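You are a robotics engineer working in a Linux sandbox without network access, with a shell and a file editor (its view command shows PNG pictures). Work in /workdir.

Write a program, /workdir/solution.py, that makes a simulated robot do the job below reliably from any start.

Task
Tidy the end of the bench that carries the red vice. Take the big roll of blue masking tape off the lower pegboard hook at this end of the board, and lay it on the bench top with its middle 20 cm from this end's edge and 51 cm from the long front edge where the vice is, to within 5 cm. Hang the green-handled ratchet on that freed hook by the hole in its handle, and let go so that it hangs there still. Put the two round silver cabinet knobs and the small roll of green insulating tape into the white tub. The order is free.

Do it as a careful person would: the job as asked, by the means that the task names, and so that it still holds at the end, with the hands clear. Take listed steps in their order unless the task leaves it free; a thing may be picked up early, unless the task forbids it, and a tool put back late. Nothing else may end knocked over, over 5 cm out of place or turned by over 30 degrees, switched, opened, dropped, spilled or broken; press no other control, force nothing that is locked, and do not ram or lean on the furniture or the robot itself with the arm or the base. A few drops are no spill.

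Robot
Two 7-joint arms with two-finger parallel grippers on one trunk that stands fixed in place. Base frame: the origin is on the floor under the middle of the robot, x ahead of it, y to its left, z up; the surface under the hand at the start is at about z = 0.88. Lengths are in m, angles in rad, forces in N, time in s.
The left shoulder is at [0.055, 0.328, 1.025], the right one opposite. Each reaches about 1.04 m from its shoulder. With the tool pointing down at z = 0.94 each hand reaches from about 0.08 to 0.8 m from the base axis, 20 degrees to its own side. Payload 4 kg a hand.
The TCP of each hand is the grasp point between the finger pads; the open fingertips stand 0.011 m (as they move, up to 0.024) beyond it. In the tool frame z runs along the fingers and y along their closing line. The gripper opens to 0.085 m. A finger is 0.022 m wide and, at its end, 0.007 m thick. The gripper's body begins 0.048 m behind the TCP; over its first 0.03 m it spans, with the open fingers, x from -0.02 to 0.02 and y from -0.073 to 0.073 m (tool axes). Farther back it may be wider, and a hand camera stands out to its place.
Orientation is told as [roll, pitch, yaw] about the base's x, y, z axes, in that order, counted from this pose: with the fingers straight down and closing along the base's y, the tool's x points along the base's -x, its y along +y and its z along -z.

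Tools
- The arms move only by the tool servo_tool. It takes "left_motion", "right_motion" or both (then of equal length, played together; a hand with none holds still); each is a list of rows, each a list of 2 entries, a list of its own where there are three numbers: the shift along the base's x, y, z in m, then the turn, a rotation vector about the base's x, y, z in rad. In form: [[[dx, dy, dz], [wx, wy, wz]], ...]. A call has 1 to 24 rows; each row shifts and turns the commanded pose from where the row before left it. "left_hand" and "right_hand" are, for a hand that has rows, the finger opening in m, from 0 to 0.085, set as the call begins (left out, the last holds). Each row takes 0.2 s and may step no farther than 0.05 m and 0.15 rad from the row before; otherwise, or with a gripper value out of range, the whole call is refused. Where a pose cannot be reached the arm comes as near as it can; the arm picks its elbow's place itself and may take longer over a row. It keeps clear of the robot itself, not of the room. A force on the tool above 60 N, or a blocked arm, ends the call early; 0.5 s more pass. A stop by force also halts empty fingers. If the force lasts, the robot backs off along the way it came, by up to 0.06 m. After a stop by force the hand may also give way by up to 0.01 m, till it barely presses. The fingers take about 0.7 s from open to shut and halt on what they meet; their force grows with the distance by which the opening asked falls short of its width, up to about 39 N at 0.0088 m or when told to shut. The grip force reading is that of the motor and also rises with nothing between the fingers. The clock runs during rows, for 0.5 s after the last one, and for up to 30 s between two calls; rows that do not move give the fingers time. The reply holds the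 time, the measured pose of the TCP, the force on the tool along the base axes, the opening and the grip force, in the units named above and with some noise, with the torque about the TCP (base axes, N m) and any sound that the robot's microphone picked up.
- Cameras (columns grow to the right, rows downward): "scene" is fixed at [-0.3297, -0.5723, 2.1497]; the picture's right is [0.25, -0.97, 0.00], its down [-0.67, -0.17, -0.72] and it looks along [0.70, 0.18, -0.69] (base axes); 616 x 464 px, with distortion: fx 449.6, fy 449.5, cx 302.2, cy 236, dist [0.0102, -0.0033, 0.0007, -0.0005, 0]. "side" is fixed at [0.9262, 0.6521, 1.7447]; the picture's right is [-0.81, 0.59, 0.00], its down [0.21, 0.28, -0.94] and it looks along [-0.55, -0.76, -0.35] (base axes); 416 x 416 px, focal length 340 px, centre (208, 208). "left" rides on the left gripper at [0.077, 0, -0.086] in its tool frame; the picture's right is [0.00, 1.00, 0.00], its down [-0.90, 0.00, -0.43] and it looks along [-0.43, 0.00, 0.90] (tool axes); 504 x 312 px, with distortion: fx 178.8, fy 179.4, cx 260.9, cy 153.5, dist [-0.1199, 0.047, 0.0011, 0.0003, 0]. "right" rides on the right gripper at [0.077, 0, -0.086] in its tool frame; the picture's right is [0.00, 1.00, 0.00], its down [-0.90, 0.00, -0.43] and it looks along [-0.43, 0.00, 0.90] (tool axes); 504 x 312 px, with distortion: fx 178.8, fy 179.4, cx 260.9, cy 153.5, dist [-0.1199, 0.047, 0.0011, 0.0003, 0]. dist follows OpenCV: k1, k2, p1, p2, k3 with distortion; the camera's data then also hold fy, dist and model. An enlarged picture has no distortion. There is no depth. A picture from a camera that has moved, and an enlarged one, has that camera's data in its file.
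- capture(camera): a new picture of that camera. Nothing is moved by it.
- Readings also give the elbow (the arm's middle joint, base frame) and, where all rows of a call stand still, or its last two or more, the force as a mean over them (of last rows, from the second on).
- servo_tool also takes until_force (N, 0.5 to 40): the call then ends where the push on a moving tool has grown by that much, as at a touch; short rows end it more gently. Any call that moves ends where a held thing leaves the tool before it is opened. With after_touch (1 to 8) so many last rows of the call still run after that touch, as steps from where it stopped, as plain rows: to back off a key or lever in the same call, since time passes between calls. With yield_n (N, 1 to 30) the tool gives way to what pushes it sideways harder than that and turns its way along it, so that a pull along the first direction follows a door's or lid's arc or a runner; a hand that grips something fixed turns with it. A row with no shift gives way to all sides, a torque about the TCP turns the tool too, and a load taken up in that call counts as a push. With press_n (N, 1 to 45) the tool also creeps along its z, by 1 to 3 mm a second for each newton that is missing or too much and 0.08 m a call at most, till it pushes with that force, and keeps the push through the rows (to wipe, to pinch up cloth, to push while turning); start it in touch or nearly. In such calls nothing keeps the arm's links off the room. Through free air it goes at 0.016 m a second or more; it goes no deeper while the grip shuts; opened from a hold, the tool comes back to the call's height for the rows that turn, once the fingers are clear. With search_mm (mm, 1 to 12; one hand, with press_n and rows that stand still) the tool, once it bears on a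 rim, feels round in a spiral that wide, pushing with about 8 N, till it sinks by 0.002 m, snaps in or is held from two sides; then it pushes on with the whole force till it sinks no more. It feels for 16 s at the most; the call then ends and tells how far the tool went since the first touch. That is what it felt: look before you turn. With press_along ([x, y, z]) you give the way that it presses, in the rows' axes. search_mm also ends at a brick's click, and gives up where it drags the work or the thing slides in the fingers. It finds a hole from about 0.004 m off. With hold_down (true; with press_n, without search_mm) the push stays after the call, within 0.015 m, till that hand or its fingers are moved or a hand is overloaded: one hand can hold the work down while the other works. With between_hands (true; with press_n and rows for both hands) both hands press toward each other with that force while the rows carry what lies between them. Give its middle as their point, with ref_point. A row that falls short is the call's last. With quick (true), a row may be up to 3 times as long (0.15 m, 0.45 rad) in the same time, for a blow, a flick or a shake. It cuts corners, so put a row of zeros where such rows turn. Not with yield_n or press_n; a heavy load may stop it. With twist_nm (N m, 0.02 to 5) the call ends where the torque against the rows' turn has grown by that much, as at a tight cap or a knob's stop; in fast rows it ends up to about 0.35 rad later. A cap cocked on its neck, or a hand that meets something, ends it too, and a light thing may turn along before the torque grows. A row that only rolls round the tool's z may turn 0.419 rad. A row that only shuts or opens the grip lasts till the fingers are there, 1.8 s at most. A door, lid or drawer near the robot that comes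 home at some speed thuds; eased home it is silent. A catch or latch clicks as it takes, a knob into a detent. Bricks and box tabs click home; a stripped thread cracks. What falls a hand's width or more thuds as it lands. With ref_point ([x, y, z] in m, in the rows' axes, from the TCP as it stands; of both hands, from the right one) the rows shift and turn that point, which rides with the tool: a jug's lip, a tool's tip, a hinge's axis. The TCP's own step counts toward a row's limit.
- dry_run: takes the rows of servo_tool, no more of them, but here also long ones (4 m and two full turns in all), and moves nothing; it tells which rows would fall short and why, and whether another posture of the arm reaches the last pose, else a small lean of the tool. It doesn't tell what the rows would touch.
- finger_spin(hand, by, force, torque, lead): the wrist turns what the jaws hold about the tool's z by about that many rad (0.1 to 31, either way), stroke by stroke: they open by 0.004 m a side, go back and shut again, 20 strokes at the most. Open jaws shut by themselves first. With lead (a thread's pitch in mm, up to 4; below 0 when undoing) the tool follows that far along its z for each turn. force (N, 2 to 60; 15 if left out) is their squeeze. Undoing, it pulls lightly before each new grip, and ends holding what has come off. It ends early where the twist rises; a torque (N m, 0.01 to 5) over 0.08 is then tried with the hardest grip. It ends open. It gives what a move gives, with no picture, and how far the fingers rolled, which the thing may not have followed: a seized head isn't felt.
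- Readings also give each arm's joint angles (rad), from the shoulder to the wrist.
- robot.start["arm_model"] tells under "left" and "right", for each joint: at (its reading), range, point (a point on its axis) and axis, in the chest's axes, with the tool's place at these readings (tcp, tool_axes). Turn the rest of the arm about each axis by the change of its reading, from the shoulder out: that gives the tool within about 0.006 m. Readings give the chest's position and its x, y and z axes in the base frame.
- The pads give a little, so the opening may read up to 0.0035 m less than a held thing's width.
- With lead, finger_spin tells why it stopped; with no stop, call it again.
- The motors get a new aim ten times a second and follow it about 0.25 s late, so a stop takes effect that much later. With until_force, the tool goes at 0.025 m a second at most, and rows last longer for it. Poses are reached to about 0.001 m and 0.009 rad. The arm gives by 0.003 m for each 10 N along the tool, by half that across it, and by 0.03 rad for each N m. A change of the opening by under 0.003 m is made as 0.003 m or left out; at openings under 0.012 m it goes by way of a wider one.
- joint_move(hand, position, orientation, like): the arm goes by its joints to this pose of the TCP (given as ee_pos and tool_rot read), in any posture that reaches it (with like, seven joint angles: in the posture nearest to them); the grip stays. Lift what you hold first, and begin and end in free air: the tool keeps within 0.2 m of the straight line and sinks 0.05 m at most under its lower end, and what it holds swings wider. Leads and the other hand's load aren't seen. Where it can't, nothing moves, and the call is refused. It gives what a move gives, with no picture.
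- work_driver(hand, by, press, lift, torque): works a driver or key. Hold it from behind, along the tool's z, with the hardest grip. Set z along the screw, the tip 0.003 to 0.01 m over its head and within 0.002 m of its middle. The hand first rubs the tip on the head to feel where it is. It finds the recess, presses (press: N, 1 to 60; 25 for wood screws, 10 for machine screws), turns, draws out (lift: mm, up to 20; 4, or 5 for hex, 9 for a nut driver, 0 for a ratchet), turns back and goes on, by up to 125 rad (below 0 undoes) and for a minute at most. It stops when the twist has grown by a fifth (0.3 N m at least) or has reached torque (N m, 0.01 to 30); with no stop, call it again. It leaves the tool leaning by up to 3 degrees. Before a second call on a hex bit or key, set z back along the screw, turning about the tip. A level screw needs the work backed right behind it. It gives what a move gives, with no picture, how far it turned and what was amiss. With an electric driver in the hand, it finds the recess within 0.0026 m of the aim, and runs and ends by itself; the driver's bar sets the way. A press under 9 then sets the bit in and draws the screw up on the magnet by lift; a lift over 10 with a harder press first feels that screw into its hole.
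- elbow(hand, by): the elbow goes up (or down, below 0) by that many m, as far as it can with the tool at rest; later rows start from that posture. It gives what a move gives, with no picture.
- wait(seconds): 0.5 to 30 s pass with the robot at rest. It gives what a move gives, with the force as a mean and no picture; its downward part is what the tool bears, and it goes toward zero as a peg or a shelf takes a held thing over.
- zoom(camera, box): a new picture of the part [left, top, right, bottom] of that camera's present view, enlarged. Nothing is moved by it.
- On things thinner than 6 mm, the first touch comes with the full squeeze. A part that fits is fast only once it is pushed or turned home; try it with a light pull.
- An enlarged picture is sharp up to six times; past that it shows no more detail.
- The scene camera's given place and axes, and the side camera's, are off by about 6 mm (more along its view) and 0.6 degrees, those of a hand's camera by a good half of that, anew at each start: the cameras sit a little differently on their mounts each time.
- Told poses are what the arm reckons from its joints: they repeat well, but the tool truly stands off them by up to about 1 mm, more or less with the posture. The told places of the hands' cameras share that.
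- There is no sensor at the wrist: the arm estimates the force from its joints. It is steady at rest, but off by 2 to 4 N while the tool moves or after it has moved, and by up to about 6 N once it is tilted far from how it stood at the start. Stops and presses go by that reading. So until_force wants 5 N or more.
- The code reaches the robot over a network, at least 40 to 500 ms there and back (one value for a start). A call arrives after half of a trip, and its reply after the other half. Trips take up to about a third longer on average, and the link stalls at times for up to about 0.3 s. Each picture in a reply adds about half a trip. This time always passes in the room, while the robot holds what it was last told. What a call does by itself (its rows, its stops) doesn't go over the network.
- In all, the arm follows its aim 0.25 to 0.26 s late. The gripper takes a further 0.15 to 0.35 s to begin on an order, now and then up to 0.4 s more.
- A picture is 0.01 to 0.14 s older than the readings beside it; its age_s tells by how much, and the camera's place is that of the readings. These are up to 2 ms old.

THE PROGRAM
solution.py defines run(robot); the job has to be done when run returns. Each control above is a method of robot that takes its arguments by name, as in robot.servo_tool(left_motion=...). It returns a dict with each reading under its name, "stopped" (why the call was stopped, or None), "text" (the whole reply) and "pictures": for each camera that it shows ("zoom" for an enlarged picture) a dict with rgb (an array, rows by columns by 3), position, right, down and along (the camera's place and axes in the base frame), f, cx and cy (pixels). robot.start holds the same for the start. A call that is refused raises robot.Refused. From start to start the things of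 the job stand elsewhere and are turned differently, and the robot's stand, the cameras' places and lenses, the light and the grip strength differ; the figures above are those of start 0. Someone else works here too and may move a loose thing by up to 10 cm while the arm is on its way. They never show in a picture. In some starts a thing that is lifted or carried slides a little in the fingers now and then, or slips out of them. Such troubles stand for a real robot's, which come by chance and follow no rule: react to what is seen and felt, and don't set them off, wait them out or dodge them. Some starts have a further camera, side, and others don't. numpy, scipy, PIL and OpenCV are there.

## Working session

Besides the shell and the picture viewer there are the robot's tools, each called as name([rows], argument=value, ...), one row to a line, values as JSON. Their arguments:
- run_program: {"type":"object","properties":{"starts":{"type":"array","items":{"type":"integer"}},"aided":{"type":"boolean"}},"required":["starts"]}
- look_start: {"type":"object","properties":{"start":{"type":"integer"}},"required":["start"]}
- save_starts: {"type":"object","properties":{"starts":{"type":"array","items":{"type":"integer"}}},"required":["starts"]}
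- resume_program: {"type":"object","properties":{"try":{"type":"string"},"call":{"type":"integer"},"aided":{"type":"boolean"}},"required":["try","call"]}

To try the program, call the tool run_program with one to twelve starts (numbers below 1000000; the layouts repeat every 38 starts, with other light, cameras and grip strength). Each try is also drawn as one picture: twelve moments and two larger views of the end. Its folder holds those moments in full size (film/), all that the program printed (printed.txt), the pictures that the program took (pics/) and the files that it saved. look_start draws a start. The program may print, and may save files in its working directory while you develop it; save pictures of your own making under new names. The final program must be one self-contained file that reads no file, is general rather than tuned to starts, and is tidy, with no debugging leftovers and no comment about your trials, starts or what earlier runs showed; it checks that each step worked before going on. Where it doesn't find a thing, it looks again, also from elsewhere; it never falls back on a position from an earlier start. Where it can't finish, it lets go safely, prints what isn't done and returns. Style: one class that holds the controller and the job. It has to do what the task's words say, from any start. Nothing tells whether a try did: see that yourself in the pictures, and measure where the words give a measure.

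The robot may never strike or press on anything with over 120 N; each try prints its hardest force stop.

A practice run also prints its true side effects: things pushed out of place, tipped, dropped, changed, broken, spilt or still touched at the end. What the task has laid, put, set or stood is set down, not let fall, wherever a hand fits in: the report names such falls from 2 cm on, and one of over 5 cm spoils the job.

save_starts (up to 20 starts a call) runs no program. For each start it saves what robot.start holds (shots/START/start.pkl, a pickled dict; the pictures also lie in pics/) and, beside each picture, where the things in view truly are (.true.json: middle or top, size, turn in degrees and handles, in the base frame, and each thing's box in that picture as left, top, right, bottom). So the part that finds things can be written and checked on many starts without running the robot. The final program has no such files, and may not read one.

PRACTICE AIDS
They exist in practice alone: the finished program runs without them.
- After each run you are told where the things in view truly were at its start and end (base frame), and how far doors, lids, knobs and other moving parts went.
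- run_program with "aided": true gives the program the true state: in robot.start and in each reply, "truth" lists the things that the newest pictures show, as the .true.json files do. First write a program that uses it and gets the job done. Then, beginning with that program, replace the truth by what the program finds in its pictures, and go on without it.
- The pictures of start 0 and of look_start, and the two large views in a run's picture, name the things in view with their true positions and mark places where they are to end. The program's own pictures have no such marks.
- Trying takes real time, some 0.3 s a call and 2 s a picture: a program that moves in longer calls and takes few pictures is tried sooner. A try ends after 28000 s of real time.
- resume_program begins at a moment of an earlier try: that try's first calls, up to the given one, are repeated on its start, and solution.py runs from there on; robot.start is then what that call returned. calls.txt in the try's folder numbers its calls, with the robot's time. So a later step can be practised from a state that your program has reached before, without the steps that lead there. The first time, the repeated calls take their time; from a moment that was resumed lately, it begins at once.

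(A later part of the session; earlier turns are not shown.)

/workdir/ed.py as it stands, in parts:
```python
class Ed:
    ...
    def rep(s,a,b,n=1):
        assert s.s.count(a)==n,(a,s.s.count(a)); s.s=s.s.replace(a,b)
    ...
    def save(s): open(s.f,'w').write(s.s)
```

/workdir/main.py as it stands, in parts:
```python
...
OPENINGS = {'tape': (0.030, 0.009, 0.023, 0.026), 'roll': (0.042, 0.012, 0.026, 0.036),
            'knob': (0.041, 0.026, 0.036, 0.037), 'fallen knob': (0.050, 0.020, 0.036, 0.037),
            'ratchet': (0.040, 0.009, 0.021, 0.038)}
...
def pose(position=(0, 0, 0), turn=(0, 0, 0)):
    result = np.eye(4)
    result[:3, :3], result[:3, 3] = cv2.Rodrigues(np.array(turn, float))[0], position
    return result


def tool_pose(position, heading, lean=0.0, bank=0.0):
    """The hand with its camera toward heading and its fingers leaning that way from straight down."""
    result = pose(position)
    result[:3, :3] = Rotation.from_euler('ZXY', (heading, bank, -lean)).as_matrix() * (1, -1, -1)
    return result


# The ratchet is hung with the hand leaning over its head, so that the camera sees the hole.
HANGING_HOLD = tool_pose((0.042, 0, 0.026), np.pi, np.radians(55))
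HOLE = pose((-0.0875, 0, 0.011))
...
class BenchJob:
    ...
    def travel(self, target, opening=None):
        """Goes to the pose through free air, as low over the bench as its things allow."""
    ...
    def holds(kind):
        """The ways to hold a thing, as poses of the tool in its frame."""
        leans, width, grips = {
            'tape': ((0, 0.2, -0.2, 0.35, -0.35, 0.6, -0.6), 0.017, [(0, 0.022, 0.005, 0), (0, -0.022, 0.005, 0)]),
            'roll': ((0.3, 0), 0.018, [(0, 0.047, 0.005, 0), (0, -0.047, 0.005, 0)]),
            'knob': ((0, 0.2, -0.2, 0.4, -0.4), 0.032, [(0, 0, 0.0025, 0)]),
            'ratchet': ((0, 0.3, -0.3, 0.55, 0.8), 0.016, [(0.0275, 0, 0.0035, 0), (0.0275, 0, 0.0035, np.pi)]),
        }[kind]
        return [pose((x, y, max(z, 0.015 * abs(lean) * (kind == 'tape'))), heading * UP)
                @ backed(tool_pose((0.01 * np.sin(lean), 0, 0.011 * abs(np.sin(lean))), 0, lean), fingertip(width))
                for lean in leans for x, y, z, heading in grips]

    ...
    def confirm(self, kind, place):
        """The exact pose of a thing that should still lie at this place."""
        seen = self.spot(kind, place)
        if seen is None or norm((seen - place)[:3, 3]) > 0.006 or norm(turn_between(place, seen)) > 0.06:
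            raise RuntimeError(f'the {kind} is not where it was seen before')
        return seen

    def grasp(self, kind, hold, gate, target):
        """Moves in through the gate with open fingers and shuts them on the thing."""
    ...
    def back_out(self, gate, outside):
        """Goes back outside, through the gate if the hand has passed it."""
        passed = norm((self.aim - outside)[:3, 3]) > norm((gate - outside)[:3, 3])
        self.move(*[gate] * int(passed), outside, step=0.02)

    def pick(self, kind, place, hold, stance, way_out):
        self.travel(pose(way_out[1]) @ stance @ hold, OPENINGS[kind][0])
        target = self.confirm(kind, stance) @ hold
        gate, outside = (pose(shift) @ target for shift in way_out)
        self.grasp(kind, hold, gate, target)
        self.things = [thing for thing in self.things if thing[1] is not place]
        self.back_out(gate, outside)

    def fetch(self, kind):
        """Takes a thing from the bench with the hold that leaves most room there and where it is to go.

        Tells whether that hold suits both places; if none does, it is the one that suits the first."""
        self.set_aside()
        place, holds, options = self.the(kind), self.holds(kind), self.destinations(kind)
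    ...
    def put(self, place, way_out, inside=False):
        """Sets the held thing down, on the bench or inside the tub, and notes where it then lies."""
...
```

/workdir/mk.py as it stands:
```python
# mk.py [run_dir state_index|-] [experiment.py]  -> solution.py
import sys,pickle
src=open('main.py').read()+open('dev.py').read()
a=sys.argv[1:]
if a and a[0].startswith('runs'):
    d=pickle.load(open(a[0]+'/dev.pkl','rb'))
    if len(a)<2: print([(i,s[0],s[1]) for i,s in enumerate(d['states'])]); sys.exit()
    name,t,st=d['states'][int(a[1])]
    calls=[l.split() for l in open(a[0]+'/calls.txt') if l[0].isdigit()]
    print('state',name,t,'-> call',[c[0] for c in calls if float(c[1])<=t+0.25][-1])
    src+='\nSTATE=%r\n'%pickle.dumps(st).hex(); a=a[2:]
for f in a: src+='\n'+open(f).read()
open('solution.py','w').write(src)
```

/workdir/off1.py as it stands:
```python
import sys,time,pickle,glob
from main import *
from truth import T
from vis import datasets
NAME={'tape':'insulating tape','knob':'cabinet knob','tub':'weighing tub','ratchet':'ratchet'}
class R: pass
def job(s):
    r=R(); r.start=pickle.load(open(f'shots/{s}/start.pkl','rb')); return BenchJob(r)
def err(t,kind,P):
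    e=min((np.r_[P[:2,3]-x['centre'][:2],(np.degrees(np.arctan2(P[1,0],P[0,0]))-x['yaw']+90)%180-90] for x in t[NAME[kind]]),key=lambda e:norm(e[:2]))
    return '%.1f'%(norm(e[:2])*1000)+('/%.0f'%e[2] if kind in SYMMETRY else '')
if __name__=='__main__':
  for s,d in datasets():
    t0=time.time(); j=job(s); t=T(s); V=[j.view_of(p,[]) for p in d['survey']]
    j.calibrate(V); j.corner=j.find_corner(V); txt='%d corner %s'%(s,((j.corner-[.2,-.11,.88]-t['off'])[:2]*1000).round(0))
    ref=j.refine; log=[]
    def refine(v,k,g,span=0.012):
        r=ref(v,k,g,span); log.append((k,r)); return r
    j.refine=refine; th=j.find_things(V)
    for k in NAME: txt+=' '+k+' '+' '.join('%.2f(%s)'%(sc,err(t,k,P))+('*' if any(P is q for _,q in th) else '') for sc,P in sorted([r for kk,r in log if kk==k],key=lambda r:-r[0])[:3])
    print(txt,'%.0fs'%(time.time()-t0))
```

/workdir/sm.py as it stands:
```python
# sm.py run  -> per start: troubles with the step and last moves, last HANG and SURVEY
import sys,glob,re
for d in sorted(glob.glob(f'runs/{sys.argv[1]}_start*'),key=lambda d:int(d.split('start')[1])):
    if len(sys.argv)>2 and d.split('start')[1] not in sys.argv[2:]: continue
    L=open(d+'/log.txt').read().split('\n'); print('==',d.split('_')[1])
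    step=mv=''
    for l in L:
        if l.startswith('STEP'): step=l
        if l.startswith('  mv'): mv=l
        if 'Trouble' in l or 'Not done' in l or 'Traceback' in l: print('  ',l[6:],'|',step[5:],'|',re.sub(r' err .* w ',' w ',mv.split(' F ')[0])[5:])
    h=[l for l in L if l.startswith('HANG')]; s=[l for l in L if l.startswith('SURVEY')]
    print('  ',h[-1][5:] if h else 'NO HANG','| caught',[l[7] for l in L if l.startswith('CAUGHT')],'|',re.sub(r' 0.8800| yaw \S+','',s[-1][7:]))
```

```bash
cd /workdir; python3 sm.py 057 200 207 208; grep -n -B6 -A3 "slipped" runs/057_start200/log.txt | cut -c1-200; grep -n "TUB" runs/057_start200/log.txt | cut -c1-250; python3 sm.py 051 17 20; python3 sm.py 053 12 14 21
```

```text
== start200
   Trouble: the tape slipped from the fingers. | put  t 80.7 | t=85.2 (0.4019 -0.2790 0.9846) hlb [-19.0, 0.0, 0.0] w 0.0
   view 44 score 1.07 hole [ -2.3  -4.9 -15.6] swing 1 | caught ['T'] | corner (0.1490 -0.1610) tub(0.4098 -0.4371) roll(0.3469 -0.6690) tub: ['tape', 'knob', 'knob']
== start207
   Trouble: the fingers did not shut on the knob. | pick knob t 125.9 | t=145.1 (0.2096 -0.4838 1.0050) hlb [-90.0, 11.0, 0.0] w 0.0409
   Trouble: the ratchet slipped from the fingers. | pick ratchet t 220.9 | t=247.1 (0.4492 -0.4229 0.9513) hlb [12.0, 45.0, -0.0] w 0.0
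   view 55 score 1.08 hole [ -0.3  -4.9 -15.6] swing 1 | caught ['T'] | corner (0.1510 -0.1610) tub(0.5016 -0.6141) roll(0.3483 -0.6689) tub: ['tape', 'knob', 'knob']
== start208
   Trouble: the knob slipped from the fingers. | pick knob t 155.9 | t=175.7 (0.2397 -0.3199 0.9703) hlb [-104.0, 23.0, 0.0] w 0.0
   view 46 score 1.06 hole [ -2.8  -4.8 -15.7] swing 3 | caught ['T'] | corner (0.2010 -0.1110) tub(0.6470 -0.2850) roll(0.3988 -0.6190) tub: ['tape', 'knob', 'knob']
17-  mv t=77.0 (0.5095 -0.2595 0.9093) hlb [-30.0, -0.0, 0.0] err [1.5 0.4 0.4] w 0.0304 F [-1.2, -0.1, -0.7] q [0.3, 0.5, 0.3, 1.7, -0.2, 1.0, -0.5] el 1.40  
18-  mv t=78.5 (0.5093 -0.2593 0.9094) hlb [-30.0, -0.0, 0.0] err [1.3 0.6 0.5] w 0.0164 F [-1.2, -0.1, -0.3] q [0.3, 0.5, 0.3, 1.7, -0.2, 1.0, -0.5] el 1.40  
19-  mv t=80.7 (0.5092 -0.2599 1.0100) hlb [-30.0, -0.0, 0.0] err [1.2 0.  1.1] w 0.0164 F [-0.2, -1.7, 0.6] q [0.4, 0.4, 0.3, 1.5, -0.1, 1.3, -0.6] el 1.42  
20-STEP put  t 80.7
21-AIM [ 25. -15.   3.]
22-  mv t=85.2 (0.4019 -0.2790 0.9846) hlb [-19.0, 0.0, 0.0] err [  1.1 162.5 -27.3] w 0.0 F [-0.6, 0.0, 0.1] q [0.4, 0.2, 0.3, 1.9, -0.0, 1.1, -0.4] el 1.44 stopped in row 5 (right hand): the held th
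23:PRINT Trouble: the tape slipped from the fingers.
24-  mv t=88.3 (0.4202 -0.3798 1.1604) hlb [-90.0, 0.0, 0.0] err [0.2 0.2 0.4] w 0.0 F [-0.7, 0.7, 0.9] q [0.3, 0.1, 0.5, 1.4, -0.1, 1.7, -1.4] el 1.44  
25-  mv t=95.9 (0.4258 -0.4541 1.1739) hlb [57.0, 8.0, 0.0] err [ 0.1 -0.3  0.3] w 0.0 F [-1.9, 1.1, -0.2] q [-0.5, 0.2, -0.1, 1.3, -0.1, 1.7, 1.4] el 1.44  
26-  mv t=101.4 (0.4599 -0.1552 1.1735) hlb [-90.0, 8.0, 0.0] err [ 0.1  1.  -0.1] w 0.0 F [-1.8, -0.8, 0.8] q [0.5, 0.4, 0.0, 1.0, 0.1, 1.8, -2.0] el 1.42  
52:TUB view 23 (0.4098 -0.4371 0.8800) yaw -85.8 tape[0.94, 0.13, 0.13, -0.04] knob[0.8, 0.36, 0.36, 0.35] fallen knob[0.65, 0.46, 0.38, 0.37] [('tape', [26.0, -16.0])]
68:TUB view 26 (0.4098 -0.4371 0.8800) yaw -86.5 tape[0.94, 0.13, 0.13, -0.02] knob[0.81, 0.81, 0.41, 0.4] fallen knob[0.68, 0.65, 0.45, 0.42] [('tape', [26.0, -15.0]), ('knob', [-36.0, -11.0])]
84:TUB view 29 (0.4098 -0.4371 0.8800) yaw -85.8 tape[0.94, 0.13, 0.13, -0.02] knob[0.84, 0.81, 0.8, 0.45] fallen knob[0.66, 0.65, 0.54, 0.43] [('tape', [26.0, -15.0]), ('knob', [-36.0, -11.0]), ('knob', [-15.0, 26.0])]
== start17
   Trouble: the knob slipped from the fingers. | pick knob t 124.8 | t=141.7 (0.2067 -0.4913 0.9696) hlb [-90.0, 12.0, 0.0] w 0.0
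   view 44 score 1.09 hole [ -0.3  -4.9 -15.6] swing 1 | caught ['T'] | corner (0.1490 -0.1610) tub(0.5000 -0.6132) roll(0.3470 -0.6690) tub: ['tape', 'knob', 'knob']
== start20
   Trouble: the knob slipped from the fingers. | pick knob t 128.9 | t=147.6 (0.5480 -0.6040 0.9887) hlb [-105.0, -23.0, 0.0] w 0.0
   Trouble: the knob slipped from the fingers. | put  t 204.4 | t=210.3 (0.4893 -0.2989 1.0602) hlb [38.0, -23.0, -0.0] w 0.0
   Trouble: the ratchet slipped from the fingers. | put  t 265.8 | t=269.4 (0.5021 -0.6371 1.0088) hlb [-92.0, 0.0, 0.0] w 0.0
   Trouble: the ratchet slipped from the fingers. | thread  t 385.0 | t=405.1 (0.3907 -0.5651 1.6134) hlb [-90.0, 87.0, 0.0] w 0.0
   Trouble: the ratchet is not found. | hang_ratchet  t 463.5 | t=463.5 (0.5589 -0.5541 1.1521) hlb [-34.0, 39.0, 2.0] w 0.0
   Trouble: the ratchet is not found. | hang_ratchet  t 538.9 | t=538.9 (0.5598 -0.5544 1.1544) hlb [-34.0, 38.0, 2.0] w 0.0
   Trouble: the knob slipped from the fingers. | pick knob t 616.1 | t=652.0 (0.4404 -0.4259 0.9993) hlb [-109.0, -23.0, -0.0] w 0.0
   Trouble: the knob is not seen where it was set down. | put  t 746.7 | t=769.5 (0.5862 -0.3069 1.1744) hlb [-90.0, 8.0, 0.0] w 0.0368
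   Trouble: the knob is not found. | deliver knob t 852.0 | t=852.0 (0.5895 -0.3079 1.1728) hlb [-90.0, 8.0, -0.0] w 0.0368
   Trouble: the ratchet is not found. | hang_ratchet  t 931.6 | t=931.6 (0.5893 -0.3079 1.1726) hlb [-90.0, 8.0, 0.0] w 0.0368
   Trouble: the ratchet is not found. | hang_ratchet  t 1012.4 | t=1012.4 (0.5889 -0.3077 1.1729) hlb [-90.0, 8.0, 0.0] w 0.0368
   Trouble: the ratchet is not found. | hang_ratchet  t 1093.9 | t=1093.9 (0.5871 -0.3075 1.1731) hlb [-90.0, 8.0, 0.0] w 0.0368
   Trouble: the knob is not found. | deliver knob t 1174.5 | t=1174.5 (0.5873 -0.3076 1.1731) hlb [-90.0, 8.0, 0.0] w 0.0368
   Trouble: the ratchet is not found. | hang_ratchet  t 1256.7 | t=1256.7 (0.5870 -0.3095 1.1728) hlb [-90.0, 8.0, 0.0] w 0.0368
   Trouble: the ratchet is not found. | hang_ratchet  t 1318.9 | t=1318.9 (0.5594 -0.5544 1.1540) hlb [-34.0, 39.0, 2.0] w 0.0368
   Trouble: the ratchet is not found. | hang_ratchet  t 1396.9 | t=1396.9 (0.5576 -0.5538 1.1534) hlb [-34.0, 39.0, 2.0] w 0.0368
   Not done: hanging the ratchet on the hook. | hang_ratchet  t 1396.9 | t=1492.8 (0.4219 -0.3807 1.1593) hlb [-89.0, -0.0, 0.0] w 0.0368
   NO HANG | caught [] | corner (0.2010 -0.1590) tub(0.5870 -0.3710) roll(0.3978 -0.6662) tub: ['tape', 'knob', 'knob']
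== start12
   Trouble: the fingers did not shut on the tape. | pick tape t 29.9 | t=74.2 (0.5501 -0.2352 1.0098) hlb [-30.0, 0.0, 0.0] w 0.03
   Trouble: the knob slipped from the fingers. | pick knob t 202.3 | t=223.9 (0.2093 -0.5610 0.9765) hlb [-105.0, 11.0, 0.0] w 0.0
   view 55 score 1.04 hole [  0.3  -9.2 -11.3] swing -1 | caught ['T'] | corner (0.1510 -0.1610) tub(0.4169 -0.3800) roll(0.3500 -0.6690) tub: ['tape', 'knob', 'knob']
== start14
   Trouble: the ratchet slipped from the fingers. | put  t 183.2 | t=189.5 (0.5330 -0.6274 0.9857) hlb [-73.0, -0.0, 0.0] w 0.0
   view 42 score 1.09 hole [  0.7  -6.  -14.4] swing 6 | caught ['T'] | corner (0.2010 -0.1090) tub(0.4835 -0.3831) roll(0.3987 -0.6180) tub: ['tape', 'knob', 'knob']
== start21
   Trouble: the ratchet slipped from the fingers. | pick ratchet t 166.1 | t=185.4 (0.4859 -0.4933 0.9685) hlb [-158.0, -0.0, 0.0] w 0.0
   view 44 score 1.04 hole [ -0.3  -5.4 -15.1] swing 10 | caught ['T'] | corner (0.1990 -0.1110) tub(0.4801 -0.3586) roll(0.3957 -0.6194) tub: ['tape', 'knob', 'knob']
```

```bash
cd /workdir; grep -h -E "^(HOLE|CAUGHT)" runs/063_start*/log.txt | tr '\n' ' ' | sed 's/CAUGHT/\nCAUGHT/g'; cat runs/063_start220/calls.txt | sed -n 75,100p | cut -c1-200
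```

```text
CAUGHT True -0.0 HOLE [ -1.1 -10.3  -0.7] HOLE [  0.7 -15.8   1.5] 
CAUGHT True 0.1 HOLE [ -0.1 -10.4   0.5] HOLE [  0.6 -16.    0.4] 
CAUGHT True 0.8 HOLE [-0.  -8.8 -0.8] HOLE [  0.2 -15.8  -0.2] 
CAUGHT True -1.1 HOLE [  0.5 -11.8   1.4] HOLE [  0.7 -15.7   1.4] 
CAUGHT True -0.4 HOLE [ 1.2 -9.9  1. ] HOLE [  0.8 -17.6   0.9] 
CAUGHT True -0.5 HOLE [-1.2 -9.2 -1.5] HOLE [  0.4 -16.7  -0.4] 
CAUGHT True 1.8 HOLE [-0.6 -8.7 -0.1] HOLE [ -0.9 -15.2   1.1] 
CAUGHT True 0.9 HOLE [  0.7 -10.1  -0.3] HOLE [  0.1 -15.2  -0.7] 
CAUGHT True 0.2 HOLE [  0.7 -11.3   2. ] HOLE [ -0.8 -16.2   1.8] 
CAUGHT True 0.8 HOLE [  0.7 -11.8   0.5] HOLE [ -0.6 -15.8   0.8] 
CAUGHT True 1.4 HOLE [ -0.6 -10.7   0.7] HOLE [ -0.7 -16.    2.6] 
CAUGHT True 1.3 HOLE [-0.8 -9.7  0.1] HOLE [  0.4 -17.2   0.7] 75 233.9 s servo_tool
76 234.1 s zoom
77 238.9 s servo_tool
78 240.3 s servo_tool
79 242.2 s servo_tool
80 247.3 s servo_tool
81 247.5 s zoom
82 249.5 s servo_tool
83 252.1 s servo_tool
84 253.1 s joint_move
85 258.3 s servo_tool
86 258.5 s zoom
87 263.5 s servo_tool
88 263.7 s zoom
89 265.9 s servo_tool
90 266.1 s zoom
91 269.1 s servo_tool
92 269.4 s zoom
93 271.6 s servo_tool
94 271.8 s zoom
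95 274.5 s servo_tool
96 274.8 s zoom
97 276.6 s servo_tool
98 276.8 s zoom
99 278.8 s servo_tool
100 278.9 s zoom
```

```bash
cd /workdir
cat ed.py; python3 - <<'E'
from ed import Ed
e=Ed('main.py')
e.rep("0.032, [(0, 0, 0.0025, 0)]),","0.032, [(0, 0, 0, 0)]),")
e.rep("0.016, [(0.0275, 0, 0.0035, 0), (0.0275, 0, 0.0035, np.pi)]),","0.016, [(0.0275, 0, 0, 0), (0.0275, 0, 0, np.pi)]),")
e.rep("HANGING_HOLD = tool_pose((0.042, 0, 0.026), np.pi, np.radians(55))","HANGING_HOLD = tool_pose((0.04, 0, 0.0235), np.pi, np.radians(55))")
e.rep('''    def pick(self, kind, place, hold, stance, way_out):
        self.travel(pose(way_out[1]) @ stance @ hold, OPENINGS[kind][0])
        target = self.confirm(kind, stance) @ hold
        gate, outside = (pose(shift) @ target for shift in way_out)
        self.grasp(kind, hold, gate, target)
        self.things = [thing for thing in self.things if thing[1] is not place]
        self.back_out(gate, outside)
''','''    def pick(self, kind, place, hold, stance, way_out):
        """Takes a thing up; sets it back at once if it is felt to slide."""
        self.travel(pose(way_out[1]) @ stance @ hold, OPENINGS[kind][0])
        stance = self.confirm(kind, stance)
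        gate, outside = (pose(shift) @ stance @ hold for shift in way_out)
        self.grasp(kind, hold, gate, stance @ hold)
        self.things = [thing for thing in self.things if thing[1] is not place]
        width = self.reading['right_opening']
        self.back_out(gate, outside)
        if self.reading['right_opening'] < width - 0.0015:
            self.put(stance, way_out)
            raise RuntimeError(f'the {kind} slid in the fingers')
''')
e.save()
E
python3 mk.py; python3 -c "import ast;ast.parse(open('solution.py').read())"; cat off2.py | head -60
```

```text
class Ed:
    def __init__(s,f='main.py'): s.f=f; s.s=open(f).read()
    def rep(s,a,b,n=1):
        assert s.s.count(a)==n,(a,s.s.count(a)); s.s=s.s.replace(a,b)
    def between(s,a,b,new):
        i=s.s.index(a); j=s.s.index(b,i); s.s=s.s[:i]+new+s.s[j:]
    def save(s): open(s.f,'w').write(s.s)
import os
os.environ['OMP_NUM_THREADS']=os.environ['OPENBLAS_NUM_THREADS']='1'
from off1 import *
from multiprocessing import Pool
def world(s):
    j=job(s%38); t=T(s); j.corner=np.array([.2,-.11,.88])+t['off']
    j.things=[(k,pose((*x['centre'][:2],BENCH),np.radians(x['yaw'])*UP*(k in SYMMETRY))) for k in NAME for x in t[NAME[k]]]
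    return j
def mingap(j,tool,pts,obs,out):
    g=np.min([gaps((pose(s)@tool)[None],pts,obs)[0] for s in (*np.linspace(0,out[0],11),*np.linspace(*out,11))],0); return '%.0f#%d%s'%(g.min()*1000,g.argmin(),'v' if out[1][2]>0.0999 and norm(out[1][:2])<1e-4 else 'L' if norm(out[0][:2])<1e-4 else '')
def sim(j,kinds=('tape','knob','knob','ratchet')):
    txt=[]
    def pick(kind,place,hold,st,out):
        txt.append('| %s l%d g%s'%(kind[0],np.degrees(tool_angles(st@hold)[1]),mingap(j,st@hold,body(OPENINGS[kind][0],(kind,hold),0.3),j.obstacles(place),out)))
        j.things=[x for x in j.things if x[1] is not place]; j.held=(kind,hold)
    def put(dst,out,inside=False):
        tub=j.the('tub') if inside else None
        kind,hold=j.held; txt.append(mingap(j,dst@hold,body(OPENINGS[kind][3],j.held,0.3),j.obstacles(None,inside),out)); j.held=None
        if tub is None: j.things.append((kind,dst)); return
        spot=inv(tub)@dst; txt.append('(%d %d %d)'%tuple((spot[:3,3]*1000).round()-(0,0,3))); spot[2,3]=TUB_FLOOR; j.in_tub.append((kind,spot))
    j.pick=pick; j.put=put
    side=j.open_side(); txt.append('oh%.2f'%j.overhang(j.the('tub')).mean())
    if side is not None:
        tub=j.the('tub'); obs=j.obstacles(inside=True)
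        c,t,out=min([(c,p@h,o) for h in j.holds('knob') for c,p,o in j.rank([(p,0) for p in j.turned(side)],h,0,None,obs)],key=lambda p:p[0])
        txt.append('DRAW %s l%d g%s'%(side[:2,0].round(1),np.degrees(tool_angles(t)[1]),mingap(j,t,body(0,None,0.3),obs,out)))
        tub[:]=pose(0.035*side[:3,0])@tub; txt.append('oh%.2f'%j.overhang(tub).mean())
    for kind in kinds:
        try:
            n=len(j.in_tub); j.deliver(kind)
            if (not j.ratchet_ready()) if kind=='ratchet' else len(j.in_tub)==n: txt.append('AGAIN'); j.deliver(kind)
        except RuntimeError as e: txt.append('| !!'+str(e))
    if 'ratchet' in kinds: txt.append('' if j.ratchet_ready() else '!!notready')
    return ' '.join(txt)
def one(s):
    t0=time.time(); return '%d %s %.0fs'%(s,sim(world(s)),time.time()-t0)
if __name__=='__main__':
  with Pool(os.cpu_count()) as p:
    for r in p.imap(one,list(map(int,sys.argv[1:])) or range(38)): print(r,flush=True)
```

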